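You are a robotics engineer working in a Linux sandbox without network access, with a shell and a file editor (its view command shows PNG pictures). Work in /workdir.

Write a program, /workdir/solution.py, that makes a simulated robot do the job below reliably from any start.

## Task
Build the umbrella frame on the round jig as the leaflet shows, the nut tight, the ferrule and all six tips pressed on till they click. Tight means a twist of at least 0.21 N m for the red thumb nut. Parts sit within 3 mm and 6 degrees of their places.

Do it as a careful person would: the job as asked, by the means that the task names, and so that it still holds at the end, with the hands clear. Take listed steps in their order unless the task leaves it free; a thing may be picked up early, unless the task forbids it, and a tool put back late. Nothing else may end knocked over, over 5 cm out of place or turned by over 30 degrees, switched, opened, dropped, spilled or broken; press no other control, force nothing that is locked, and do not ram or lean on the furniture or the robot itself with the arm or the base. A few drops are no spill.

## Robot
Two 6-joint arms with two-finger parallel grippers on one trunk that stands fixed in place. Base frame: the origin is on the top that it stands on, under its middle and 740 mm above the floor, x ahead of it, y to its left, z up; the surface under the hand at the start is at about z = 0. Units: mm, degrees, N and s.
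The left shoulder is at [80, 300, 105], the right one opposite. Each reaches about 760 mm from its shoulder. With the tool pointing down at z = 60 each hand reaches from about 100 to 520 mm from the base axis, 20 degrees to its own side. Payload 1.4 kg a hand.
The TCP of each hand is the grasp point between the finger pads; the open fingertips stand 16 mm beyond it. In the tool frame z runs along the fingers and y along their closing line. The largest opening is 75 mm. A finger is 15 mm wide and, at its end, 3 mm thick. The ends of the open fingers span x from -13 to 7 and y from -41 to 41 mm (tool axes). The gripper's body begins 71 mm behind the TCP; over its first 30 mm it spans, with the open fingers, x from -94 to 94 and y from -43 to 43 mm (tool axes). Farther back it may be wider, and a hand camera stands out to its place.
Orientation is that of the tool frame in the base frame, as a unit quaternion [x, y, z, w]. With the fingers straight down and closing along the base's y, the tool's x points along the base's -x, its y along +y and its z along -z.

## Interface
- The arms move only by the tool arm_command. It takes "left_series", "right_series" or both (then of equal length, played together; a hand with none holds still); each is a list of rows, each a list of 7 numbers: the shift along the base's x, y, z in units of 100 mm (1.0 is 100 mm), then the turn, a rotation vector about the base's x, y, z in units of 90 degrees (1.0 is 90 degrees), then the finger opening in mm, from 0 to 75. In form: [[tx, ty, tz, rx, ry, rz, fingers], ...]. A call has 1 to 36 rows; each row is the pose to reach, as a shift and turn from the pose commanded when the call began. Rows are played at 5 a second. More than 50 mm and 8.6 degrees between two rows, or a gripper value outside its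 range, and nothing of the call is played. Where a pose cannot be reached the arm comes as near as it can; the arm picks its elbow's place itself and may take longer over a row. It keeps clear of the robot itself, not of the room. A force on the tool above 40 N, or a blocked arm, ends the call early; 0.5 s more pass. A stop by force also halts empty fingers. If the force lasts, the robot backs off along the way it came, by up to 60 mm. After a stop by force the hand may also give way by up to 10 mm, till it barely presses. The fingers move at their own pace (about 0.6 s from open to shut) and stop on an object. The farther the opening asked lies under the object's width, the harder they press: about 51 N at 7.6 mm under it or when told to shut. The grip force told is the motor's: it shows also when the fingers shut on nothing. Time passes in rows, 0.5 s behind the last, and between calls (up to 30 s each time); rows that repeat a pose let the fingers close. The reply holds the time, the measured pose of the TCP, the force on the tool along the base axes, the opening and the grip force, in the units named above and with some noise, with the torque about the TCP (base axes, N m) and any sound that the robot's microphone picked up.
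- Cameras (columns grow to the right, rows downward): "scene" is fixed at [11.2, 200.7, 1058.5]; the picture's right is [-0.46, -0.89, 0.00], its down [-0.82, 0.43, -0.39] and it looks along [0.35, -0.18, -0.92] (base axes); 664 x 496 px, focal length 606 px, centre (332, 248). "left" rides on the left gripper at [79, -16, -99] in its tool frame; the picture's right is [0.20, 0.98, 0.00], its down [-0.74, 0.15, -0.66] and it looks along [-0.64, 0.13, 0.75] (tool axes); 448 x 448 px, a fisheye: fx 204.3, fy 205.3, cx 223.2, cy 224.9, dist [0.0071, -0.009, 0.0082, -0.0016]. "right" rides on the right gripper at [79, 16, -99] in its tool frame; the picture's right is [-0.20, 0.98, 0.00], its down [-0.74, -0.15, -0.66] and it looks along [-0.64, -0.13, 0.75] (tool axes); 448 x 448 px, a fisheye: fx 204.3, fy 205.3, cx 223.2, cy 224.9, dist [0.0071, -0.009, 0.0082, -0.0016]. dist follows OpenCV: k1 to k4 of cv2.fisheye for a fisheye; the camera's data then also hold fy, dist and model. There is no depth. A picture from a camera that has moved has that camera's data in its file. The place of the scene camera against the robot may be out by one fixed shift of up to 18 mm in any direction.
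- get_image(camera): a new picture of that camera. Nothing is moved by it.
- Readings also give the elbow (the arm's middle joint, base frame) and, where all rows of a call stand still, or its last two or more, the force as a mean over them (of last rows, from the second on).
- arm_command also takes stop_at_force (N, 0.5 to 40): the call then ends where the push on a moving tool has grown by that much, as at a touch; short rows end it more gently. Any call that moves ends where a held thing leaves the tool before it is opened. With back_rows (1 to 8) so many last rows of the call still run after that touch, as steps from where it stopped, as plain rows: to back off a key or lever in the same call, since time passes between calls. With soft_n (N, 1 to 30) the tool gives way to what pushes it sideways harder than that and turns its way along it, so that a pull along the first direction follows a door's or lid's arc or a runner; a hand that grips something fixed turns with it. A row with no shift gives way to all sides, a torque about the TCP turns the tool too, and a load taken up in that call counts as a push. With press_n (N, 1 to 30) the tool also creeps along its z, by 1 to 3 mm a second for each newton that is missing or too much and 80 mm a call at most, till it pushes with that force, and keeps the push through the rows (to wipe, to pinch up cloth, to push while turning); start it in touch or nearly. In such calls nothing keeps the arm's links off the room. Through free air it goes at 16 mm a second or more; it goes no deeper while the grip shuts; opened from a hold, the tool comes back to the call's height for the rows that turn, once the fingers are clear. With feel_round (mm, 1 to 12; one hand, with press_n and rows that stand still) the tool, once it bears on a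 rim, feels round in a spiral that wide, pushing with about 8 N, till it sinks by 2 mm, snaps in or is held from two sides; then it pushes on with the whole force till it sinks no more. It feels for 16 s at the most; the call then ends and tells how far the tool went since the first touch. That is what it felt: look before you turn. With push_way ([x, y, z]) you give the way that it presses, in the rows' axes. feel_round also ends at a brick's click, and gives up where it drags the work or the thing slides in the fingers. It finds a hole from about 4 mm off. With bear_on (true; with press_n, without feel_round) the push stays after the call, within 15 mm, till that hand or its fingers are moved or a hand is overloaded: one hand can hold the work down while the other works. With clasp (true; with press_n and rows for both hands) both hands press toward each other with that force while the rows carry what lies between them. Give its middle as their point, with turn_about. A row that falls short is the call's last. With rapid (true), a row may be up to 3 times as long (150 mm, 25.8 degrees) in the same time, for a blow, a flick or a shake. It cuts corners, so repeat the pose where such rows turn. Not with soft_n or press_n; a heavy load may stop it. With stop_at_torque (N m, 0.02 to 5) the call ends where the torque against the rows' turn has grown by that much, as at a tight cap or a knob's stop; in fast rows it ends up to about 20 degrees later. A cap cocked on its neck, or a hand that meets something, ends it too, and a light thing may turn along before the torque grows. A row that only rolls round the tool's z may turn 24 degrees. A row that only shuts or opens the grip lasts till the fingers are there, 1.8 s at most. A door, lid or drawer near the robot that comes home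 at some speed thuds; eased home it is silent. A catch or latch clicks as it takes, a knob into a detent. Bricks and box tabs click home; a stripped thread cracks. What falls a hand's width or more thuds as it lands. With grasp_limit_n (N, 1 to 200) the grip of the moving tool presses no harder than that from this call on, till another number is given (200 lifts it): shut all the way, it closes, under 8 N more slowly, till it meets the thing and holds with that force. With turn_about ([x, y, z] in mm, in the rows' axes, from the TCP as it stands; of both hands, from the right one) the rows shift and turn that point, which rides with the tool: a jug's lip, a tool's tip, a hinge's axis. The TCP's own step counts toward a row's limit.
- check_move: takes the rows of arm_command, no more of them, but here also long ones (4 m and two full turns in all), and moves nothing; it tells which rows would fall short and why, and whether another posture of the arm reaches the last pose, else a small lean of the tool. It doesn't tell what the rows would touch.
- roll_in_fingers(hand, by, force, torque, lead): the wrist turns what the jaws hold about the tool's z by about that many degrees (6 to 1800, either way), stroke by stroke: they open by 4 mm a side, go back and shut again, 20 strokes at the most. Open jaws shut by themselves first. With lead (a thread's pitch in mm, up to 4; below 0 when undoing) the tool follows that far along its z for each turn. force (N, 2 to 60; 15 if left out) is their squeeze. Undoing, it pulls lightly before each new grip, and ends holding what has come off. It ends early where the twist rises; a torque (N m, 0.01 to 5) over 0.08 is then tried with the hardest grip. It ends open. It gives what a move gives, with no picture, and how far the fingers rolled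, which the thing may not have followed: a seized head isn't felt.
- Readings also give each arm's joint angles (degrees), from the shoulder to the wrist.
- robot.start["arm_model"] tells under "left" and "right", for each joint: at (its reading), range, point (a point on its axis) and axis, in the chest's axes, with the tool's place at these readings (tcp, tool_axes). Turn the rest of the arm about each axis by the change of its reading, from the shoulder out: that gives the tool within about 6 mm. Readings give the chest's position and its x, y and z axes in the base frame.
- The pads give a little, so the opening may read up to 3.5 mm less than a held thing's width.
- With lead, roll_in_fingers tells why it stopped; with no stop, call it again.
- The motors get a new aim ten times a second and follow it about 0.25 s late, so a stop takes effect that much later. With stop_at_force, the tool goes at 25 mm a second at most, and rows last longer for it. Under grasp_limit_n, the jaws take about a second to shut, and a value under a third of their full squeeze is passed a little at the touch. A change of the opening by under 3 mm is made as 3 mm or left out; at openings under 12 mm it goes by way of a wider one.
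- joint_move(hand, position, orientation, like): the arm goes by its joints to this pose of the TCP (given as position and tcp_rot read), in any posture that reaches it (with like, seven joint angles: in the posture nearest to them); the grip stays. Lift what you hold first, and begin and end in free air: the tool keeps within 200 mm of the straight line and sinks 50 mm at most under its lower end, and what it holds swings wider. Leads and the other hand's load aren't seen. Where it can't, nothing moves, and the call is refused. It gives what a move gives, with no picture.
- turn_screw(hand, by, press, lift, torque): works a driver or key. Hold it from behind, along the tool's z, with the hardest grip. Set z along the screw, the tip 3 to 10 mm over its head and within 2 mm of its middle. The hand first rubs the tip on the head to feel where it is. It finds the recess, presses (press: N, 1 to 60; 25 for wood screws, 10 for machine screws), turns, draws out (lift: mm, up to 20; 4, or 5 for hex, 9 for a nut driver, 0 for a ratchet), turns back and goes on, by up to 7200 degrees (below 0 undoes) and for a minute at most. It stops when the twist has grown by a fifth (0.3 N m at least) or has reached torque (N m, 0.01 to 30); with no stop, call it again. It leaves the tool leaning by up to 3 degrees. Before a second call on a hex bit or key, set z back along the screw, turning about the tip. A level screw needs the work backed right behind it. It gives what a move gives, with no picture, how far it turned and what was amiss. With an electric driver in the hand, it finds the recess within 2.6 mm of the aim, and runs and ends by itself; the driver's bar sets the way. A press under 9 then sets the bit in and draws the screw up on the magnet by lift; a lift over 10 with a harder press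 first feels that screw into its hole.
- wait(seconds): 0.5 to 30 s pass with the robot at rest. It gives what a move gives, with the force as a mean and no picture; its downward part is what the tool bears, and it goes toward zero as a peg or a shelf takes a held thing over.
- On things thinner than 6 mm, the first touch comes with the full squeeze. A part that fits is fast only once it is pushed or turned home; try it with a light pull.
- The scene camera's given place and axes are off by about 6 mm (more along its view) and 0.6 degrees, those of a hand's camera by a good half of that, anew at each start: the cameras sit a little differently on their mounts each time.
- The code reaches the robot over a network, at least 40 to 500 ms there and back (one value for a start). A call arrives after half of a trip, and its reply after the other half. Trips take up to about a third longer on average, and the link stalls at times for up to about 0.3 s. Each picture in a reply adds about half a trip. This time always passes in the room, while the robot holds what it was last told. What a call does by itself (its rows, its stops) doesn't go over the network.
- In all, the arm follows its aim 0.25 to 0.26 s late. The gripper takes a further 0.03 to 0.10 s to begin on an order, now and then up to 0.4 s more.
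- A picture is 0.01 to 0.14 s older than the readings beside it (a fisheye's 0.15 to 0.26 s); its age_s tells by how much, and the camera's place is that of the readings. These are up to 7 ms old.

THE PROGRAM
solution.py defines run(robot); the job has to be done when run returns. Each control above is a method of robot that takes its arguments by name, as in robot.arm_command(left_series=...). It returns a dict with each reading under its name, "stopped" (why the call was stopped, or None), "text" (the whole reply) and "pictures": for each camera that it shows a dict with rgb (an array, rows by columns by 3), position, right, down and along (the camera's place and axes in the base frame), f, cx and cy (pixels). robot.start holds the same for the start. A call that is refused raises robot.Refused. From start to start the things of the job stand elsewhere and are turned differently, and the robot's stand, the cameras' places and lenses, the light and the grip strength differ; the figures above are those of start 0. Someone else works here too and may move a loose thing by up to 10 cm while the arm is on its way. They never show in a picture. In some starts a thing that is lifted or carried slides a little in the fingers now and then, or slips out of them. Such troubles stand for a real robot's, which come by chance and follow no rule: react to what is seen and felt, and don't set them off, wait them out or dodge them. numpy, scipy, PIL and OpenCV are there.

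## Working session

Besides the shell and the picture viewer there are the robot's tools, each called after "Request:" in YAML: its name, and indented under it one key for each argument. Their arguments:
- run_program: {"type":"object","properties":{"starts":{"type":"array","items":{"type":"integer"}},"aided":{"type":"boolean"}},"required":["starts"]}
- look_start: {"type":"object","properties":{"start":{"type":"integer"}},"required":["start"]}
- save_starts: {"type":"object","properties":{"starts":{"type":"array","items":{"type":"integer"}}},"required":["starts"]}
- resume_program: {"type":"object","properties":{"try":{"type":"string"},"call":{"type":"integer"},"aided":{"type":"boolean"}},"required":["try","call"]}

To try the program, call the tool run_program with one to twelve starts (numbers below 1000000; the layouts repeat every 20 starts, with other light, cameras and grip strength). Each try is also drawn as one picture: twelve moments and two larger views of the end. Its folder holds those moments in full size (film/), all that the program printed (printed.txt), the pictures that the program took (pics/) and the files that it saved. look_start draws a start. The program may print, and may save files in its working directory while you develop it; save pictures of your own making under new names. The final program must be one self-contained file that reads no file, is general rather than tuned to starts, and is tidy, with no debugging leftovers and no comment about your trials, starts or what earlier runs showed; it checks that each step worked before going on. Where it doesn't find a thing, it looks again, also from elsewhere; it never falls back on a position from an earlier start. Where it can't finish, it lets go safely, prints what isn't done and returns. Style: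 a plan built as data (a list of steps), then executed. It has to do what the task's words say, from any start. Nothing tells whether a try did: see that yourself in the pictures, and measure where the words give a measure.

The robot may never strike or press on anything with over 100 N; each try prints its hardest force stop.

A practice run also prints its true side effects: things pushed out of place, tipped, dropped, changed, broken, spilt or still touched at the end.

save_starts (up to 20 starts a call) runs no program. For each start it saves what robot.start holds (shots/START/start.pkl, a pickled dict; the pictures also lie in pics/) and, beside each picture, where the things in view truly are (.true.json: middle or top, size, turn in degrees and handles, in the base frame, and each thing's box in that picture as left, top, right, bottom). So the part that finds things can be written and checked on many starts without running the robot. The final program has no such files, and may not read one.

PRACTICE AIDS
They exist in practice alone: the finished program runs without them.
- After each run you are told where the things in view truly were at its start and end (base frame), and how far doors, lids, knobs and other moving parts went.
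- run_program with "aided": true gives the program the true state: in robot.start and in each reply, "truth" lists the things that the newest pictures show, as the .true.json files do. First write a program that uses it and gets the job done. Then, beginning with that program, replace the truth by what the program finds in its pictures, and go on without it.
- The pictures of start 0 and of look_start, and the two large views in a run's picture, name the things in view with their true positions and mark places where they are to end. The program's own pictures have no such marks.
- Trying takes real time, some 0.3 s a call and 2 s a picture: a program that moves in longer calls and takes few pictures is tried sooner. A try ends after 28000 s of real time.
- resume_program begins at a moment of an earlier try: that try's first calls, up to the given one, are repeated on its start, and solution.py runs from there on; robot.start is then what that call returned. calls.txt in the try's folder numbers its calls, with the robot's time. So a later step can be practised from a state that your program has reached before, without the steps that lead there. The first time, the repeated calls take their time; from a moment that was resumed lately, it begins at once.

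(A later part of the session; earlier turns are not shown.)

```bash
cd /workdir; cat p7_work.py
```

```text
from p6_plan import *


# ---------------------------------------------------------------- taking and setting down

IN_HAND = (1.0, 0.3, 1.5, 0.5, 2.0, 0.5)
PLAY = {SHAFT: (0.2, 0.2, 0.2, 0.3, 0.3, 1.5), CROWN: (0.2, 0.2, 0.3, 0.3, 0.3, 1.5), RIB: (0.6, 0.4, 0.4, 0.8, 0.6, 1.2)}


def feel_for_top(arm, T, height):
    """Touches the top that should lie `height` below the fingers at pose T. Returns how much higher it is."""
    for depth in height + np.array([3, 5, 7]):
        arm.glide(shift(z=-depth) @ T, mm=3)
        if (arm.hand.pose - arm.aim())[2, 3] > 1.5:
            break
    return (arm.hand.pose - T)[2, 3] + height


def take(cell, part, carry):
    arm, kind = carry.arm, part.kind
    park(cell.other(arm))
    way, hold = pose(Berth.on_top(part).way), carry.take_turn @ carry.hold
    arm.opening, cell.focus = kind.width + SPARE_OPENING, part.middle()
    arm.travel(arm.backward(way @ part.pose @ hold))
    before = part.pose
    match = fit_on_top(part, arm.picture(), cell.bodies, (3, 3, min(part.radius / 15, 2), 0.3, 0.3, 3))
    say('take',kind.name,arm.name,CALLS[0],'match %.2f'%match,motion(inverse(before)@part.pose).round(1))
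    if match < 0.5:
        raise Setback(f"the {kind.name} is not where it was seen")
    arm.retreat = [shift(z=8) @ way @ part.pose @ hold]
    arm.settle(shift(z=9) @ part.pose @ hold, Z, 1.2)
    if kind.rails:
        dz=feel_for_top(arm, part.pose @ hold, kind.rails + SPARE_HEIGHT); say('  top %.1f'%dz,arm.reading('ft_force'))
        part.pose = shift(z=dz) @ part.pose
    for lift in (0, 1, 2) if kind.rails else [0]:
        if kind.rails:
            arm.settle(shift(z=4 + lift) @ part.pose @ hold, Z, 1.0)
        arm.glide(shift(z=lift) @ part.pose @ hold, mm=3)
        miss = inverse(arm.hand.pose) @ part.pose @ hold
        arm.grip(0)
        say('  miss',motion(miss).round(1),'width',arm.width,'F',arm.reading('ft_force'))
        if arm.holds(kind):
            break
        arm.grip(kind.width + SPARE_OPENING)
    else:
        raise Setback(f"the grip on the {kind.name} failed")
    cell.bodies.remove(part)
    arm.load, part.parent = part, arm.hand
    arm.carry = carry._replace(berth=Berth(kind, part.pose, None, way[:3, 3]), put_turn=carry.take_turn)
    part.pose = part.expected = shift(miss[0, 3], 0, miss[2, 3]) @ inverse(carry.hold)
    arm.withdraw()


def let_go(cell, arm, T, base):
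    """Leaves the held part at pose T in the base's frame."""
    part = arm.load
    arm.load, part.parent, part.pose, part.expected = None, base, T, T
    arm.grip(part.kind.width + SPARE_OPENING)
    cell.bodies.append(part)


SLIDES = [shift(z=np.arange(0, 23, 2)), combine(shift([-6, -3, 3, 6]), shift(z=np.arange(-6, 16, 3))),
          combine(shift(z=[0, 4, 8]), spin(Y, [-30, -20, -12, -6, 6, 12, 20, 30]))]
SWINGS = shift(-15.5) @ spin(Z, np.arange(-4.5, 4.6, 1.5)) @ shift(15.5)


def pivot_in_hand(arm):
    """Hangs the held part, as last known, from a frame between the pads whose z is the way that it would slide."""
    up = arm.hand.pose[2]
    pads = shift(z=10) @ spin(Y, np.degrees(np.arctan2(-up[0], -up[2])))
    arm.load.parent, arm.load.pose = Frame(pads, arm.hand), inverse(pads) @ arm.load.expected
    return arm.load.parent


def sights_of(cell, pictures, bodies, load=None):
    others = [*cell.bodies, load] if load else cell.bodies
    return [Sight(picture, body, [*picture.robot, *others]) for body in bodies for picture in pictures]


def joint_match(sights):
    return np.average([sight.match for sight in sights], weights=[len(sight.points) + 1 for sight in sights])


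def fits_from(starts, frame, sights, free):
    """Fits anew from each of these shifts of one frame. Returns the matches with that frame's poses."""
    before, tries = {other: other.pose for other in free}, []
    for start in starts:
        frame.pose = frame.pose @ start
        fit(sights, free, (4, 3, 2), 0.5)
        tries.append((joint_match(sights), frame.pose))
        for other in free:
            other.pose = before[other]
    return tries


def find_in_hand(cell, arm, pictures, cameras):
    """Checks whether the held part has slid in the fingers, and notes where it is now."""
    part, pivot, tries = arm.load, pivot_in_hand(arm), []
    sights = sights_of(cell, pictures, [part], part)
    for slides in SLIDES:
        for match, T in fits_from(slides, pivot, sights, {pivot: IN_HAND, **cameras}):
            moved = length(motion(inverse(pivot.pose) @ T) * [2, 1, 1, 0.5, 0.5, 0.5])
            tries.append((match - 0.004 * moved, moved, T @ part.pose))
        match, moved, T = max(tries, key=lambda entry: entry[0])
        if match > 0.72:
            break
    if moved > 2 and match > max(tries[0][0] + 0.05, 0.5):
        say('  SLID',motion(shift(z=-10)@T@inverse(part.expected)@shift(z=10)).round(1),'%.2f %.2f'%(tries[0][0],match))
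        part.expected = T


def find_work(cell, pictures, base, load=None):
    """Measures where the jig and the parts up to `base` are in the first picture's view of the room.
    Returns how uncertain the places of the other pictures' cameras still are."""
    cameras = {picture.parent: pose_spread(3, 0.7) for picture in pictures[1:]}
    work = base.chain()
    for body in work[:-1]:
        body.pose = body.expected
    ribs = [body for body in work[:-1] if body.kind is RIB]
    steady = work[work.index(ribs[0]) + 1:] if ribs else work
    known = fit(sights_of(cell, pictures, steady, load), {cell.jig: pose_spread(2, 0.4), **cameras}, (7, 4, 2))
    cameras = {frame: known[frame] + np.diag(pose_spread(0.3, 0.05) ** 2) for frame in cameras}
    for rib in ribs:
        tries = fits_from(SWINGS, rib, sights_of(cell, pictures, [rib], load), {rib: PLAY[RIB], **cameras})
        rib.pose = max(tries, key=lambda entry: entry[0])[1]
    return cameras


def locate(cell, arm, part, spread):
    """Measures a part on the shaft by one hand's camera. Returns how well it matches."""
    sights = sights_of(cell, [arm.picture()], part.chain())
    part.parent.pose, part.pose = part.parent.expected, part.expected
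    fit(sights, {part: spread, part.parent: PLAY[SHAFT], cell.jig: pose_spread(2, 0.4)}, (6, 4, 2, 1.5), 0.5)
    return sights[0].match


def watch(cell, arm, base=None, witness=None):
    """Measures the held part and the work that it goes on, by the hand's own camera and by the witness's."""
    part, work = arm.load, base.chain() if base else []
    pictures = [eye.picture() for eye in (arm, witness) if eye]
    find_in_hand(cell, arm, pictures, find_work(cell, pictures, base, part) if base else {})
    free = {pivot_in_hand(arm): IN_HAND, **{picture.parent: pose_spread(3, 0.7) for picture in pictures[1:]},
            **{body: PLAY[body.kind] if body.parent else pose_spread(2, 0.4) for body in work}}
    sights = sights_of(cell, pictures, [part, *work], part)
    fit(sights, free, (4, 3, 2, 1.5), 0.5)
    part.hang(arm.hand)
    for p in pictures: p.scene=[(b.shape,b.world()) for b in [part,*work]+[b for b in cell.bodies if b not in work]]; p.n=1+len(work)
    if joint_match(sights[:len(pictures)]) < 0.45:
        raise Setback(f"the {part.kind.name} does not show in the hand")
    return [sight.match for sight in sights]


def set_down(cell, carry):
    """Sets the held part on the table."""
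    arm, berth, part = carry.arm, carry.berth, carry.arm.load
    goal = berth.pose @ carry.put_turn
    arm.travel(arm.backward(pose(berth.way) @ goal @ inverse(part.pose)))
    watch(cell, arm)
    arm.retreat = [pose(berth.way + 8 * Z) @ goal @ inverse(part.pose)]
    arm.settle(shift(z=9) @ goal @ inverse(part.pose), Z, 1.5)
    arm.glide(shift(z=-1) @ goal @ inverse(part.pose), mm=3)
    say('  set down',motion(inverse(goal)@part.world()).round(1),arm.reading('ft_force'))
    let_go(cell, arm, goal, None)
    arm.withdraw()


# ---------------------------------------------------------------- mounting

class Fitting:
    """A held part on its way into its seat. Distances count outward from the seat, along its z."""

    def __init__(self, cell, carry, base, step):
        self.cell, self.arm, self.part, self.turn = cell, carry.arm, carry.arm.load, carry.put_turn
        self.base, self.step, self.witness = base, step, None

    def seat(self):
        return self.base.world() @ self.step.seat

    def way(self):
        return self.seat()[:3, 2]

    def tool(self, distance, aside=(0, 0)):
        return self.seat() @ shift(*aside, distance) @ self.turn @ inverse(self.part.pose)

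    def offset(self):
        return motion(inverse(self.seat()) @ self.part.world() @ inverse(self.turn))

    def advance(self, mm, pace=2.0):
        self.arm.retreat = [pose((self.step.clear + 22 - self.offset()[2]) * self.way()) @ self.arm.aim()]
        self.arm.glide(pose(-mm * self.way()) @ self.arm.aim(), mm=pace)

    def watch(self):
        matches = watch(self.cell, self.arm, self.base, self.witness)
        say('  watch',CALLS[0],' '.join('%d'%(m*100) for m in matches),(self.offset()-[0,0,self.step.mouth,0,0,0]).round(1),'inhand',motion(self.part.pose@inverse(self.part.expected))[[0,1,2,4]].round(1),true_note(self))

    def post_witness(self):
        """Brings the other hand's camera to where it best adds to what the hand's own camera will show."""
        cell, arm, step = self.cell, self.arm, self.step
        other = cell.other(arm)
        arm.claims = [arm.backward(self.tool(distance)) for distance in (step.mouth, 0)]
        hand = Body(arm.hand.shape, self.tool(step.mouth + 4))
        part = Part(self.part.kind, hand.pose @ self.part.pose)

        def information(eye, tool):
            blockers = [hand, Body(eye.hand.shape, tool), *cell.bodies, *(arm.limbs() if eye is other else ())]
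            return Sight(eye.lens.copy(tool @ eye.mount, None), part, blockers).information()

        known = information(arm, hand.pose) + np.eye(3)
        postures = clear_ones(cell, other, side_views(other, place(self.seat(), step.mouth * Z)), 12)
        doubts = [(np.trace(np.linalg.inv(known + information(other, other.forward(q)))), k, q)
                  for k, q in enumerate(itertools.islice(postures, 80))]
        arm.claims = []
        if doubts:
            say('  witness',len(doubts),'%.2f -> %.2f'%(np.trace(np.linalg.inv(known))**.5,min(doubts)[0]**.5),min(doubts)[1],min(doubts)[2].round(),((other.forward(min(doubts)[2])@other.mount)[:3,3]-place(self.seat(),step.mouth*Z)).round())
            other.travel(min(doubts)[2])
            self.witness = other

    def line_up(self, aside=(0, 0)):
        for _ in range(3):
            self.arm.settle(self.tool(self.step.mouth + 4, aside), self.way(), 1.5)
            self.watch()
            miss = length(self.offset()[:2] - aside)
            if miss < 2:
                break
        if miss > 0.7:
            self.arm.settle(self.tool(self.step.mouth + 4, aside), self.way(), 0.7)

    def come_near(self):
        arm, step = self.arm, self.step
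        arm.travel(arm.backward(self.tool(step.clear + 22)))
        self.post_witness()
        arm.retreat = [arm.aim()]
        arm.approach(self.tool(step.clear + 14), self.way())
        say('  first tilt %.0f'%angle_between(arm.aim()[:3,2],-Z),arm.goal.round())
        self.watch()
        if step.clear > step.mouth:
            arm.approach(self.tool(step.clear + 5), self.way())
            self.advance(step.clear - step.mouth - 8, 6)

    def enter(self, depth=4.0):
        for aside in [(0, 0)] * 2 + [(1, 0), (-1, 0), (0, 1), (0, -1)]:
            self.line_up(aside)
            self.advance(self.offset()[2] - self.step.mouth + 8)
            say('  enter',(self.offset()-[0,0,self.step.mouth,0,0,0]).round(1),self.arm.reading('ft_force'),self.cell.sounds)
            self.watch()
            if self.offset()[2] < self.step.mouth - depth:
                return
        raise Setback(f"the {self.part.kind.name} does not go on")


def slide_home(fitting):
    fitting.enter()
    for _ in range(3):
        fitting.advance(fitting.offset()[2] + 1.5, 4)
        say('  home',fitting.offset().round(1),fitting.arm.reading('ft_force'),fitting.cell.sounds)
        if fitting.offset()[2] < 1.5:
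            return 0
    raise Setback(f"the {fitting.part.kind.name} does not slide home")


def set_on_thread(fitting):
    fitting.enter()
    for _ in range(4):
        before = fitting.offset()[2]
        fitting.advance(4)
        say('  nut',fitting.offset().round(1),fitting.arm.reading('ft_force'),fitting.cell.sounds)
        if before - fitting.offset()[2] < 1.5:
            break
    fitting.watch()
    return fitting.offset()[2]


def set_on(fitting):
    fitting.enter()
    fitting.advance(fitting.offset()[2])
    return 2.5


def push(arm, point, way, travel):
    """Pushes along the way, harder and harder, till the part snaps home or the hand has gone too far."""
    start, sounds = arm.aim(), arm.cell.sounds

    def gone():
        return (arm.hand.pose - start)[:3, 3] @ way

    def unstrained():
        return arm.backward(pose(np.clip(gone(), 0, travel) * way) @ start)

    for force in np.arange(4, arm.strength(arm.goal, point, way) + 3, 2):
        rows = arm.rows_through([unstrained() + arm.strain(unstrained(), point, force * way)], 15, 2)
        stop = arm.play(np.r_[rows, rows[-1:]])
        d=(arm.hand.pose-start)[:3,3]; F=np.array(arm.reading('ft_force'))
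        say(' ',force,CALLS[0],'%.1f %.1f %.1f'%(d@way,length(d-d@way*way),length(turn_vector(inverse(start)@arm.hand.pose))),(arm.goal-arm.joints()).round(0),'F %.1f %.1f'%(-F@way,length(F-F@way*way)),sounds,stop or '')
        if "snap" in sounds or stop or gone() > travel + 6:
            break
    arm.play(arm.rows_through([arm.backward(pose(-2 * way) @ arm.forward(unstrained()))], 20, 4))
    return "snap" in sounds


def press_on(fitting):
    fitting.cell.sounds.clear()
    fitting.enter(1.8)
    if not push(fitting.arm, place(fitting.part.world(), fitting.part.kind.holds[0]), -fitting.way(), 16):
        raise Setback(f"the {fitting.step.name} did not click")
    return 0


class Press(collections.namedtuple("Press", "name part force")):
    """Presses on the top of a part that has been set on, with the fingers a little apart, till it clicks."""

    def run(self, cell):
        part = cell.placed[self.part]
        top = shift(z=part.shape.bounds[1][2] - 0.5)
        berth = Berth(part.kind, part.world() @ top, part.kind.turns, 18 * Z, self.force)
        holds = np.array([poke(tilt) for tilt in range(-12, 43, 3)])
        arm, tool = best_tool(cell, berth, holds, [body for body in cell.bodies if body is not part])
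        say('press',self.part,arm.name,arm.backward(tool).round(),arm.strength(arm.backward(tool),berth.pose[:3,3],-Z))
        park(cell.other(arm))
        arm.opening, hold = 7.0, inverse(part.world()) @ tool
        arm.travel(arm.backward(pose(berth.way) @ tool))
        arm.retreat = [arm.aim()]
        arm.approach(shift(z=9) @ tool, Z)
        match = locate(cell, arm, part, (0.3, 0.3, 1.5, 1, 1, 0.01))
        say('  seen',match,motion(inverse(tool)@part.world()@hold).round(1))
        if match < 0.45:
            raise Setback(f"the {self.part} does not show in its place")
        arm.settle(shift(z=4) @ part.world() @ hold, Z, 0.8)
        arm.glide(part.world() @ hold, mm=2)
        cell.sounds.clear()
        if not push(arm, place(part.world() @ top, (0, 0, 0)), -Z, 8):
            raise Setback(f"the {self.part} did not click")
        part.pose = part.expected = part.expected @ shift(z=-2.5)
        cell.done.append(self)
        arm.withdraw()


def swings(cell, pictures):
    """For each rib that the pictures show, how far its end is from the middle of its fork."""
    found = {}
    for rib in [part for part in cell.placed.values() if part.parent and part.kind is RIB]:
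        find_work(cell, pictures, rib)
        sights = sights_of(cell, pictures, [rib])
        fit(sights, {rib: PLAY[RIB]}, (2,), 0.5)
        if joint_match(sights) > 0.5 and sum(len(sight.points) for sight in sights) > 25:
            found[rib] = place(inverse(rib.expected) @ rib.pose, 133 * X)[1]
        rib.pose = rib.expected
    say('  swings',CALLS[0],np.round(list(found.values()),1))
    return found


class Straighten(collections.namedtuple("Straighten", "name within")):
    """Brings ribs that lie aside back to the middle of their forks, by pinching them there."""

    def run(self, cell):
        for _ in range(8):
            found = swings(cell, look(cell, cell.jig.pose[:3, 3] + 100 * Z, 220, elevation=80))
            rib = max(found, key=lambda rib: abs(found[rib]), default=None)
            if not rib or abs(found[rib]) < self.within:
                return
            self.pinch(cell, rib)
        raise Setback("the ribs do not stay in the middle of their forks")

    @staticmethod
    def pinch(cell, rib):
        berth = Berth(RIB, rib.world(), np.eye(4)[None], 25 * Z)
        holds = combine(shift([104, 64, 48]), spin(Z, [0, 180]), np.array([pinch(tilt, 4) for tilt in range(-42, 73, 6)]))
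        arm, tool = best_tool(cell, berth, holds, [body for body in cell.bodies if body is not rib])
        park(cell.other(arm))
        arm.opening, hold = RIB.width + SPARE_OPENING + 4, inverse(rib.world()) @ tool
        arm.travel(arm.backward(pose(berth.way) @ tool))
        arm.retreat = [arm.aim()]
        arm.approach(shift(z=18) @ tool, Z)
        find_work(cell, [arm.picture()], rib.parent)
        arm.settle(rib.world() @ hold, Z, 0.7)
        arm.grip(RIB.width - 2)
        arm.grip(RIB.width + SPARE_OPENING)
        arm.withdraw()


def longest_stroke(cell, arm, hold, poses, bodies):
    """The longest clear turn of the hand round the nut at these poses, clockwise from above: its first and last heading."""
    yaws, costs = np.arange(0, -360, -5.0), np.zeros(72)
    for T in poses:
        berth = Berth(NUT, T, None, 6 * Z)
        q, cost = berth.postures(arm, T @ spin(Z, yaws) @ hold)
        costs[np.isinf(cost) | (slack(q).min(0) < 8)] = np.inf
        if np.isfinite(costs).any():
            costs[np.isfinite(costs)] += berth.crowding(cell, arm, q[:, np.isfinite(costs)], bodies)
    runs = [list(run) for clear, run in itertools.groupby(range(144), lambda i: costs[i % 72] < 1.5) if clear]
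    run = max(runs, key=len, default=[0])
    return -5.0 * run[0], -5.0 * run[-1]


def nut_height(cell, arm, nut):
    """Measures how high the nut is on the shaft."""
    if locate(cell, arm, nut, (0.2, 0.2, 2, 0.3, 0.3, 0.01)) < 0.45:
        raise Setback("the nut does not show on the shaft")
    nut.pose = nut.expected = shift(z=nut.pose[2, 3])
    return nut.pose[2, 3]


def untwist(cell, arm, nut):
    """Tightening drags the frame round within its play in the jig; this turns it back by the nut."""
    before = np.inf
    for _ in range(4):
        twist = np.degrees(np.median([*swings(cell, [arm.picture()]).values()] or 0) / 148)
        if not 0.3 < -twist < before - 0.2:
            return
        arm.grip(0)
        arm.glide(nut.world() @ spin(Z, -twist) @ inverse(nut.world()) @ arm.aim())
        say('  untwist %.1f'%twist,arm.reading('moment'))
        arm.grip(NUT.width + SPARE_OPENING)
        before = -twist


class Tighten(collections.namedtuple("Tighten", "name nut height torque")):
    """Turns the nut down, stroke by stroke, till it is at that height on the shaft and twice resists with that torque."""

    def run(self, cell):
        nut, options = cell.placed[self.nut], []
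        bodies, low = [body for body in cell.bodies if body is not nut], nut.parent.world() @ shift(z=self.height)
        for arm, tilt in itertools.product(cell.arms, range(0, 49, 6)):
            hold = pose(NUT.holds[0]) @ pinch(tilt, 5.5)
            first, last = longest_stroke(cell, arm, hold, [nut.world(), low], bodies)
            options.append((first - last - tilt / 2, arm, hold, first, last))
        _, arm, hold, first, last = max(options, key=lambda option: option[0])
        say('  strokes',arm.name,first,last,angle_between(hold[:3,2],-Z))
        if first - last < 30:
            raise Setback("there is no room to turn the nut")

        def tool(yaw):
            return nut.world() @ spin(Z, yaw) @ hold

        def arc(start, end, step):
            return arm.backward(tool(np.linspace(start, end, int(abs(end - start) / step) + 2)[1:]))

        park(cell.other(arm))
        arm.opening, stops = NUT.width + SPARE_OPENING, 0
        arm.travel(arm.backward(shift(z=40) @ tool(first)))
        nut_height(cell, arm, nut)
        arm.retreat = [shift(z=40) @ tool(first)]
        arm.settle(shift(z=12) @ tool(first), Z, 1.2)
        arm.glide(tool(first), mm=3)
        for _ in range(int(5000 / (first - last))):
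            gap = nut_height(cell, arm, nut) - self.height
            arm.grip(0)
            if not arm.holds(NUT):
                raise Setback("the grip on the nut failed")
            stop = arm.play(arc(first, last, 3 if gap < 1 else 7)[:36], stop_at_torque=self.torque)
            say('  stroke',CALLS[0],'gap %.2f'%gap,arm.reading('moment'),arm.reading('ft_force'),stop and stop[:18],cell.sounds)
            stops = stops + 1 if stop and "torque" in stop and gap < 1 else 0
            arm.grip(NUT.width + SPARE_OPENING)
            arm.retreat = [shift(z=40) @ arm.aim()]
            if stops == 2:
                cell.done.append(self)
                untwist(cell, arm, nut)
                return arm.withdraw()
            arm.move(arc(first - (first + 20 - heading((inverse(nut.world()) @ arm.aim() @ inverse(hold))[:, 0])) % 360 + 20, first, 7.5))
            arm.retreat = [shift(z=40) @ arm.aim()]
        raise Setback("the nut does not get tight")


class Mount(collections.namedtuple("Mount", "name kind base seat mouth clear finish force", defaults=[0])):
    """Mounts a part at `seat` in the frame of an earlier one. It meets its counterpart at the distance
    `mouth` from the seat, and is free of it at the distance `clear`."""

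    def berth(self, cell):
        seat = cell.placed[self.base].world() @ self.seat
        return Berth(self.kind, seat, self.kind.turns, (self.clear + 22) * seat[:3, 2], self.force)

    def run(self, cell):
        berth, base = self.berth(cell), cell.placed[self.base]
        part = min(cell.loose(self.kind), key=lambda part: plan_carry(cell, part, berth, stages=False).cost)
        carry = plan_carry(cell, part, berth)
        if np.isfinite(carry.cost) and carry.berth is not berth:
            take(cell, part, carry)
            set_down(cell, carry)
            carry = plan_carry(cell, part, berth, stages=False)
        if not np.isfinite(carry.cost):
            raise Setback(f"no grip serves for the {self.name}")
        take(cell, part, carry)
        fitting = Fitting(cell, carry, base, self)
        fitting.come_near()
        gap = self.finish(fitting)
        cell.placed[self.name] = part
        cell.done.append(self)
        let_go(cell, carry.arm, self.seat @ shift(z=gap), base)
        carry.arm.withdraw()
        park(cell.other(carry.arm))


class MakeRoom(collections.namedtuple("MakeRoom", "name later")):
    """Moves the parts of later steps away from where the ribs would bar the hand from them."""

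    def run(self, cell):
        ribs = [Part(RIB, step.seat, cell.placed[step.base]) for step in RIBS]
        for step in self.later:
            part, berth = cell.loose(step.kind)[0], step.berth(cell)
            cell.bodies += ribs
            barred = plan_carry(cell, part, berth).cost > 16
            del cell.bodies[-len(ribs):]
            if barred:
                carry = plan_carry(cell, part, berth, direct=False)
                if np.isfinite(carry.cost):
                    take(cell, part, carry)
                    set_down(cell, carry)


class Survey(collections.namedtuple("Survey", "name")):
    """Looks round, calibrates the arms on the jig and finds all the parts."""

    def run(self, cell):
        if not cell.jig:
            jig, samples = survey(cell)
            refine_calibration(cell, jig, samples)
            behind = jig.pose[:3, 3] + [200, 0, 80]
            overviews = [picture for picture in cell.pictures if picture.inside(picture.project(behind), 60)]
            cell.jig = cell.placed["jig"] = jig
            cell.bodies += [jig, find_leaflet(jig, overviews[::len(overviews) // 6 + 1])[1]]
        take_stock(cell, cell.pictures)
        cell.unseen = []


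RIBS = [Mount(f"rib {k + 1}", RIB, "crown", spin(Z, 60 * k) @ shift(15.5, 0, 11), 9, 9, slide_home) for k in range(6)]
TOP = [Mount("cover", COVER, "shaft", shift(z=99), 41, 41, slide_home),
       Mount("washer", WASHER, "shaft", shift(z=107), 33, 33, slide_home),
       Mount("nut", NUT, "shaft", shift(z=115), 25, 25, set_on_thread),
       Mount("ferrule", FERRULE, "shaft", shift(z=128), 12, 12, set_on)]
TIPS = [Mount(f"tip {k + 1}", TIP, f"rib {k + 1}", shift(120) @ spin(Y, 90), 13, 13, press_on, 10) for k in range(6)]
PLAN = [Survey("look round"),
        Mount("shaft", SHAFT, "jig", shift(z=15.2), 25, 25, slide_home),
        Mount("runner", RUNNER, "shaft", shift(z=31), 68, 109, slide_home),
        Mount("spacer", SPACER, "shaft", shift(z=63), 36, 77, slide_home),
        Mount("crown", CROWN, "shaft", shift(z=83), 16, 57, slide_home),
        MakeRoom("room for the ribs", TOP), *RIBS, *TOP[:3], Tighten("nut tight", "nut", 115, 0.3), TOP[3],
        Press("ferrule home", "ferrule", 22), *TIPS, Straighten("ribs straight", 2.2)]


def recover(cell):
    """Brings the hands back into free air, empty, and finds what has gone astray."""
    for arm in cell.arms:
        if arm.load and not arm.holds(arm.load.kind):
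            arm.opening, arm.load, cell.focus = arm.load.kind.width + SPARE_OPENING, None, arm.hand.pose[:3, 3] * [1, 1, 0]
        arm.withdraw()
    for arm in cell.arms:
        if arm.load:
            park(cell.other(arm))
            set_down(cell, arm.carry)
    if cell.focus is not None:
        look_again(cell, cell.focus)
```

```bash
cd /workdir; cat p3_models.py; cat t7.py tdev.py dv.py
```

```text
from p2_fit import *


# ---------------------------------------------------------------- the things of the job

def jig_shape():
    post = Shape().lathe([(0, 9.3), (4.85, 9.3), (4.85, 99.5), (0, 99.5)], spacing=6)
    post.edges = post.edges[:0]
    face = np.array([(-13, 99.5), (13, 99.5), (13, 112.6), (10.9, 112.6), (7.7, 105), (-7.7, 105), (-10.9, 112.6),
                     (-13, 112.6)])
    for s in (1, -1):
        post.outline(np.c_[np.full(8, 4.9 * s), face * [s, 1]], s * X, [5, 2, 0, 2, 5, 2, 0, 2])
        post.line((-4.9, 13 * s, 112.6), (4.9, 13 * s, 112.6), Z, s * Y, 3)
        post.line((-4.9, 13 * s, 99.5), (4.9, 13 * s, 99.5), -Z, s * Y, 3)
        post.solid([(x, y * s, z) for x in (-4.9, 4.9) for y, z in [(13, 105), *face[2:5]]])
    post.solid(corners((-4.9, 4.9), (-13, 13), (99.5, 105)))
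    jig = Shape().tube(117.8, 0, 9.3, spacing=4.5).tube(23.6, 9.3, 13.2, spacing=4)
    jig.prism(polygon(6, 34.1, 13.2), 27, 6, 6, ends=(1,)).outline(polygon(6, 12, 40.2)[::-1], Z, 2)
    for k in range(6):
        jig.join(post, spin(Z, 60 * k) @ shift(100))
    return jig


def leaflet_shape():
    lean = shift(z=4) @ spin(Y, 30)
    face = place(lean, [(0, 211, 340), (0, 211, 0), (0, -211, 0), (0, -211, 340)])
    sheet = Shape().outline(face, lean[:3, :3] @ -X, (20, 40, 20), closed=False)
    return sheet.solid(np.r_[face, corners((0, 175), (-211, 211), (0,))])


def rib_rack_shape():
    rack = Shape().prism(rectangle(-115, 115, 60, 0), 6, (30, 15), 1)
    for y in (-42, 42):
        rack.prism(rectangle(-115, 115, 4, 6) + y * Y, 10, (20, 1), 1, ends=(1,))
    return rack


def tip_rack_shape():
    return Shape().prism(rectangle(-30, 229, 30, 0), 10, (35, 10), 1).tube(14, 10, 28)


def shaft_shape():
    shaft = Shape().prism(polygon(6, 12, 0), 25, 2, 8, ends=(-1,)).tube(11, 25, 31, spacing=2)
    shaft.prism(polygon(6, 12, 31), 68, 2, 16, ends=(1,))
    return shaft.lathe([(0, 99), (3.85, 99), (3.85, 139.3), (3, 140.2), (0, 140.2)], 2)


def crown_shape():
    side = [(26, -15), (26, -3.4), (21, -3.4), (21, -6.4), (15.2, -6.4), (15.2, 6.4), (21, 6.4), (21, 3.4), (26, 3.4)]
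    top = place(spin(Z, np.arange(0, 360, 60)), np.c_[side, np.full(9, 16)]).reshape(-1, 3)
    crown = Shape().outline(top, Z, (4, 2, 1, 2, 4, 2, 1, 2, 4)).outline(polygon(6, 12.1, 16)[::-1], Z, 2)
    return crown.prism(polygon(6, 52, 0), 16, 8, 4, ends=(-1,))


def rib_shape():
    side = np.array([(0, -6, -4), (4.8, -6, -4), (4.8, -3, -4), (120, -3, -4)])
    rib = Shape().prism(np.r_[side, side[::-1] * [1, -1, 1]], 8, (2, 1, 24, 2, 24, 1, 2, 5), 3)
    rib.solids = []
    rib.solid(corners((0, 4.8), (-6, 6), (-4, 4))).solid(corners((4.8, 120), (-3, 3), (-4, 4)))
    return rib.join(Shape().lathe([(0, 120), (2, 120), (2, 132), (1.3, 133), (0, 133)], 1.5), spin(Y, 90))


class Kind:
    """A sort of part. `fold` is its symmetry about z (0 if round), `holds` are the points where it may be
    gripped, `width` is its width there and `rest` its usual pose on a level top, between rails `rails` high."""

    def __init__(self, name, shape, colour, fold, holds=(), width=0.0, rest=np.eye(4), bore=0.0, rails=0.0):
        self.name, self.shape, self.colour, self.fold, self.rest, self.bore = name, shape, colour, fold, rest, bore
        self.holds, self.width, self.rails = holds, width, rails
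        self.turns = spin(X, [0, 180]) if fold == 1 else spin(Z, np.arange(0, 360, 360 / (fold or 24)))
        points = np.r_[shape.points, shape.edges[:, 0]]
        points = points[np.unique((points / 7).round(), axis=0, return_index=True)[1]]
        self.balls = np.c_[points, np.ones(len(points))]


def ring(name, colour, radius, height, bore):
    return Kind(name, Shape().tube(radius, 0, height, bore, 2), colour, 0, [0.6 * height * Z], 2 * radius, bore=bore)


RUNNER_PROFILE = [(7.2, 0), (17, 0), (17, 5), (12.4, 5), (12.4, 24), (19, 24), (19, 32), (7.2, 32)]
FERRULE_PROFILE = [(4.4, 0), (7.9, 0), (7.5, 11), (6.55, 23), (4, 27.6), (0, 27.6)]
TIP_PROFILE = [(2.5, 0), (6, 0), (6, 20.5), (5.3, 23), (3.6, 25.1), (1, 26), (0, 26)]

SHAFT = Kind("shaft", shaft_shape(), "steel", 6, [70 * Z, 85 * Z], 12)
RUNNER = Kind("runner", Shape().lathe(RUNNER_PROFILE, 2), "black", 0, [28 * Z], 38)
SPACER = ring("spacer", "cream", 10.5, 20, 7.2)
CROWN = Kind("crown", crown_shape(), "white", 6, [9 * Z], 52)
RIB = Kind("rib", rib_shape(), "black", 1, [32 * X, 48 * X, 64 * X], 6, shift(-66.5, 0, 4))
COVER = ring("cover", "black", 25, 8, 4.4)
WASHER = ring("washer", "blue", 16, 8, 4.4)
NUT = ring("nut", "red", 13.7, 13, 4.2)
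FERRULE = Kind("ferrule", Shape().lathe(FERRULE_PROFILE, 1.5), "black", 0, [13 * Z], 15,
               shift(z=7.4) @ spin(Y, 92.5) @ shift(z=-13))
TIP = Kind("tip", Shape().lathe(TIP_PROFILE, 1.5), "yellow", 0, [14 * Z], 12,
           shift(z=6) @ spin(Y, 90) @ shift(z=-13), rails=2.0)
RIB_RACK = Kind("rib rack", rib_rack_shape(), "wood", 2)
TIP_RACK = Kind("tip rack", tip_rack_shape(), "wood", 1, rest=shift(-99.5))


class Part(Body):
    def __init__(self, kind, pose, parent=None):
        super().__init__(kind.shape, pose, parent)
        self.kind = kind

    def axis(self):
        return self.world()[:3, 0 if self.kind is RIB else 2]

    def upright(self):
        return abs(self.axis()[2]) > 0.8

    def heights(self):
        z = place(self.world(), self.shape.points)[:, 2]
        return z.min(), z.max()


# ---------------------------------------------------------------- the hand, in the tool frame

FINGER_THICKNESS = np.array([(16, 2.6), (15, 2.8), (8, 4.15), (0, 5.5), (-8, 7.2), (-20, 10.8), (-35, 17.5),
                             (-50, 23.8), (-71, 24)])
FINGER_BACK = np.array([(16, -6, 0), (14, -7, 0.1), (7, -13.6, 0.2), (0, -19.5, 0.2), (-8, -27, 0.8),
                        (-18, -35.8, 1.4), (-30, -46.5, 2.1), (-55, -88, 3), (-71, -92, 3)])


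def finger_edges(opening, s):
    """A finger's outer front, back and inner front edges."""
    return (np.array([(6, s * (opening / 2 + y), z) for z, y in FINGER_THICKNESS]),
            np.array([(x, s * (opening / 2 + y), z) for z, x, y in FINGER_BACK]),
            np.array([(6, s * opening / 2, z) for z, _ in FINGER_THICKNESS]))


@functools.lru_cache(None)
def hand_shape(opening):
    hand = Shape().solid(corners((-94, 7), (-50, 50), (-85, -69)))
    for s, part in itertools.product((1, -1), (slice(0, 4), slice(3, 6), slice(5, 7), slice(6, 9))):
        hand.solid(np.concatenate([edge[part] for edge in finger_edges(opening, s)]))
    return hand


def finger_outlines(opening):
    outlines = Shape()
    for s in (1, -1):
        front, back, inner = finger_edges(opening, s)
        for a, b in zip(front[1:7], front[2:8]):
            outlines.line(a, b, X, s * Y, 5)
        for a, b in zip(back[1:6], back[2:7]):
            outlines.line(a, b, -s * Y, -X, 4)
        outlines.line(inner[0], front[0], X, Z, 2)
    return outlines


@functools.lru_cache(None)
def hand_balls(side, opening):
    """Balls (x, y, z, radius) that fill the hand."""
    balls = [(-44, 0, z, 33) for z in (-105, -135, -165)]
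    balls += [(x, y, -78, 14) for x in np.linspace(-86, -1, 5) for y in np.linspace(-42, 42, 5)]
    balls += [(79, 16 * side, -104, 23), (50, 11 * side, -116, 13), (25, 6 * side, -122, 13), (0, 0, -128, 13)]
    for z, count in (14.6, 4), (10.5, 4), (5.5, 4), (0, 4), (-7, 4), (-15, 4), (-24, 4), (-35, 4), (-48, 4), (-62, 5):
        r = np.interp(-z, -FINGER_THICKNESS[:, 0], FINGER_THICKNESS[:, 1]) / 2
        back = np.interp(-z, -FINGER_BACK[:, 0], FINGER_BACK[:, 1])
        balls += [(x, s * (opening / 2 + r), z, r) for x in np.linspace(back + r, 6 - r, count) for s in (1, -1)]
    return np.array(balls, float)
def names(cell): return [s if isinstance(s,str) else s.name for s in cell.done]
def go(cell):
    t=time.time(); c=time.process_time()
    try:
        for step in PLAN[:STOP]:
            for attempt in range(TRIES):
                if step.name in names(cell): break
                try:
                    if attempt: recover(cell)
                    step.run(cell)
                    if step.name not in names(cell): cell.done.append(step)
                    cell.done=names(cell); pics,cell.pictures=cell.pictures,[]
                    dump(step.name.replace(' ','')+'.pkl',dict(cell=cell,calls=CALLS[0])); say('DONE',step.name,CALLS[0],cell.readings['clock'])
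                except Setback as e:
                    say('SETBACK',step.name,CALLS[0],e); TROUBLE.append((step.name,CALLS[0],str(e)[:70]))
                    if attempt==TRIES-1: raise
                    cell.done=names(cell); dump('fail%d.pkl'%CALLS[0],dict(cell=cell,calls=CALLS[0]))
        for a in cell.arms: park(a)
    except Setback as e: say('GAVE UP',e)
    finally:
        dump('pics.pkl',PICS); dump('log.pkl',LOG); say(chr(10)*1200,'last',names(cell)[-1:],'real %d cpu %d'%(time.time()-t,time.process_time()-c),*TROUBLE[:12])
TROUBLE=[]
def run(robot):
    begin(robot)
    if not RESUME: return go(Cell(robot))
    st=resume(robot,RESUME); cell=st['cell']
    if 'done' in st: cell.placed={k:v for k,v in st['done'].items() if v is not None}; cell.done=['look round',*st['done']]
    for a in cell.arms: a.retreat=getattr(a,'retreat',[])
    if CALLS[0]==582 and 'done' in st: cell.right.grip(cell.right.opening,grasp_limit_n=200)
    go(cell)
import pickle,time,io,sys,os
def say(*a,**k): print(*a,flush=True,**k)
class _P(pickle.Pickler):
    def persistent_id(s,o):
        if isinstance(o,Kind): return ('kind',o.name)
        if isinstance(o,type) and globals().get(o.__name__) is o and o.__name__ not in ('Rotation','ConvexHull'): return ('class',o.__name__)
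        if type(o).__name__=='function' and globals().get(o.__name__) is o: return ('class',o.__name__)
        if isinstance(o,Shape):
            for v in list(globals().values()):
                if isinstance(v,Kind) and v.shape is o: return ('shape',v.name)
        if o is _ROBOT[0]: return ('robot',)
_ROBOT=[object()]; CALLS=[0]; LOG=[]
def dump(name,obj):
    for p in PICS: p.tints=None
    with open(name,'wb') as f: _P(f).dump(obj)
def undump(name,robot=None):
    kinds={v.name:v for v in globals().values() if isinstance(v,Kind)}
    class U(pickle.Unpickler):
        def persistent_load(s,p): return kinds[p[1]] if p[0]=='kind' else kinds[p[1]].shape if p[0]=='shape' else globals()[p[1]] if p[0]=='class' else robot
    with open(name,'rb') as f: return U(f).load()
_call=Cell.call
def _counted(self,control,**a):
    CALLS[0]+=1
    r=_call(self,control,**a)
    if r.get('truth'): TRUTH[0]=r['truth']['things'] if isinstance(r['truth'],dict) else r['truth']
    LOG.append((CALLS[0],control,{k:v for k,v in a.items()},{k:v for k,v in r.items() if k!='pictures'}))
    return r
Cell.call=_counted
PICS=[]
_picture=Arm.picture
def _kept(self):
    p=_picture(self); p.call=CALLS[0]; PICS.append(p); return p
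Arm.picture=_kept
def begin(robot):
    cv2.setNumThreads(1); np.set_printoptions(precision=2,suppress=True,linewidth=170); _ROBOT[0]=robot
def resume(robot,path):
    st=undump(path,robot); CALLS[0]=st['calls']; st['cell'].readings={**st['cell'].readings,**robot.start}
    for a in st['cell'].arms:
        if not hasattr(a,'lens'): a.claims=[]; a.lens=Picture(pickle.load(open('/workdir/shots/0/start.pkl','rb'))['pictures'][a.name],np.eye(4))
        if robot and length((a.read_pose()-a.commanded)[:3,3])>15: a.restart(); a.sense(); a.opening=a.width
    return st
TRUTH=[[]]
def true_note(f):
    T=TRUTH[0]; hub=[t for t in T if t['name'] in ('white crown','umbrella shaft')]
    c=[t for t in T if f.part.kind.name in t['name'] and t['centre'][2]>50]
    if not hub or not c: return ''
    h=np.mean([t['centre'][:2] for t in hub],0); m=inverse(f.cell.jig.pose)@np.r_[f.part.middle(),1]; a=heading(f.part.middle()-f.cell.jig.pose[:3,3])
    t=min(c,key=lambda t:abs(wrap(heading(np.array(t['centre'][:2])-h)-a))+abs(t['centre'][2]-m[2])); d=np.array(t['centre'][:2])-h
    return 'true-mine r %.1f z %.1f tilt %d'%(length(d)-length(m[:2]),t['centre'][2]-m[2],t['tilt'])
"""loads all modules and the dev tail into one namespace"""
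import os,re,sys,glob
os.environ['OMP_NUM_THREADS']='1'
from dev import save,crop,draw,rms,truth,plot,Fake
for _f in sorted(glob.glob('/workdir/p[0-9]_*.py'))+['/workdir/tdev.py']:
    exec(compile(re.sub(r'(?m)^from p\d\w* import \*$','',open(_f).read()),_f,'exec'),globals())
cv2.setNumThreads(1)
def got(run,name='stock.pkl'): return undump(glob.glob(f'/workdir/runs/{run}*/{name}')[0])
```

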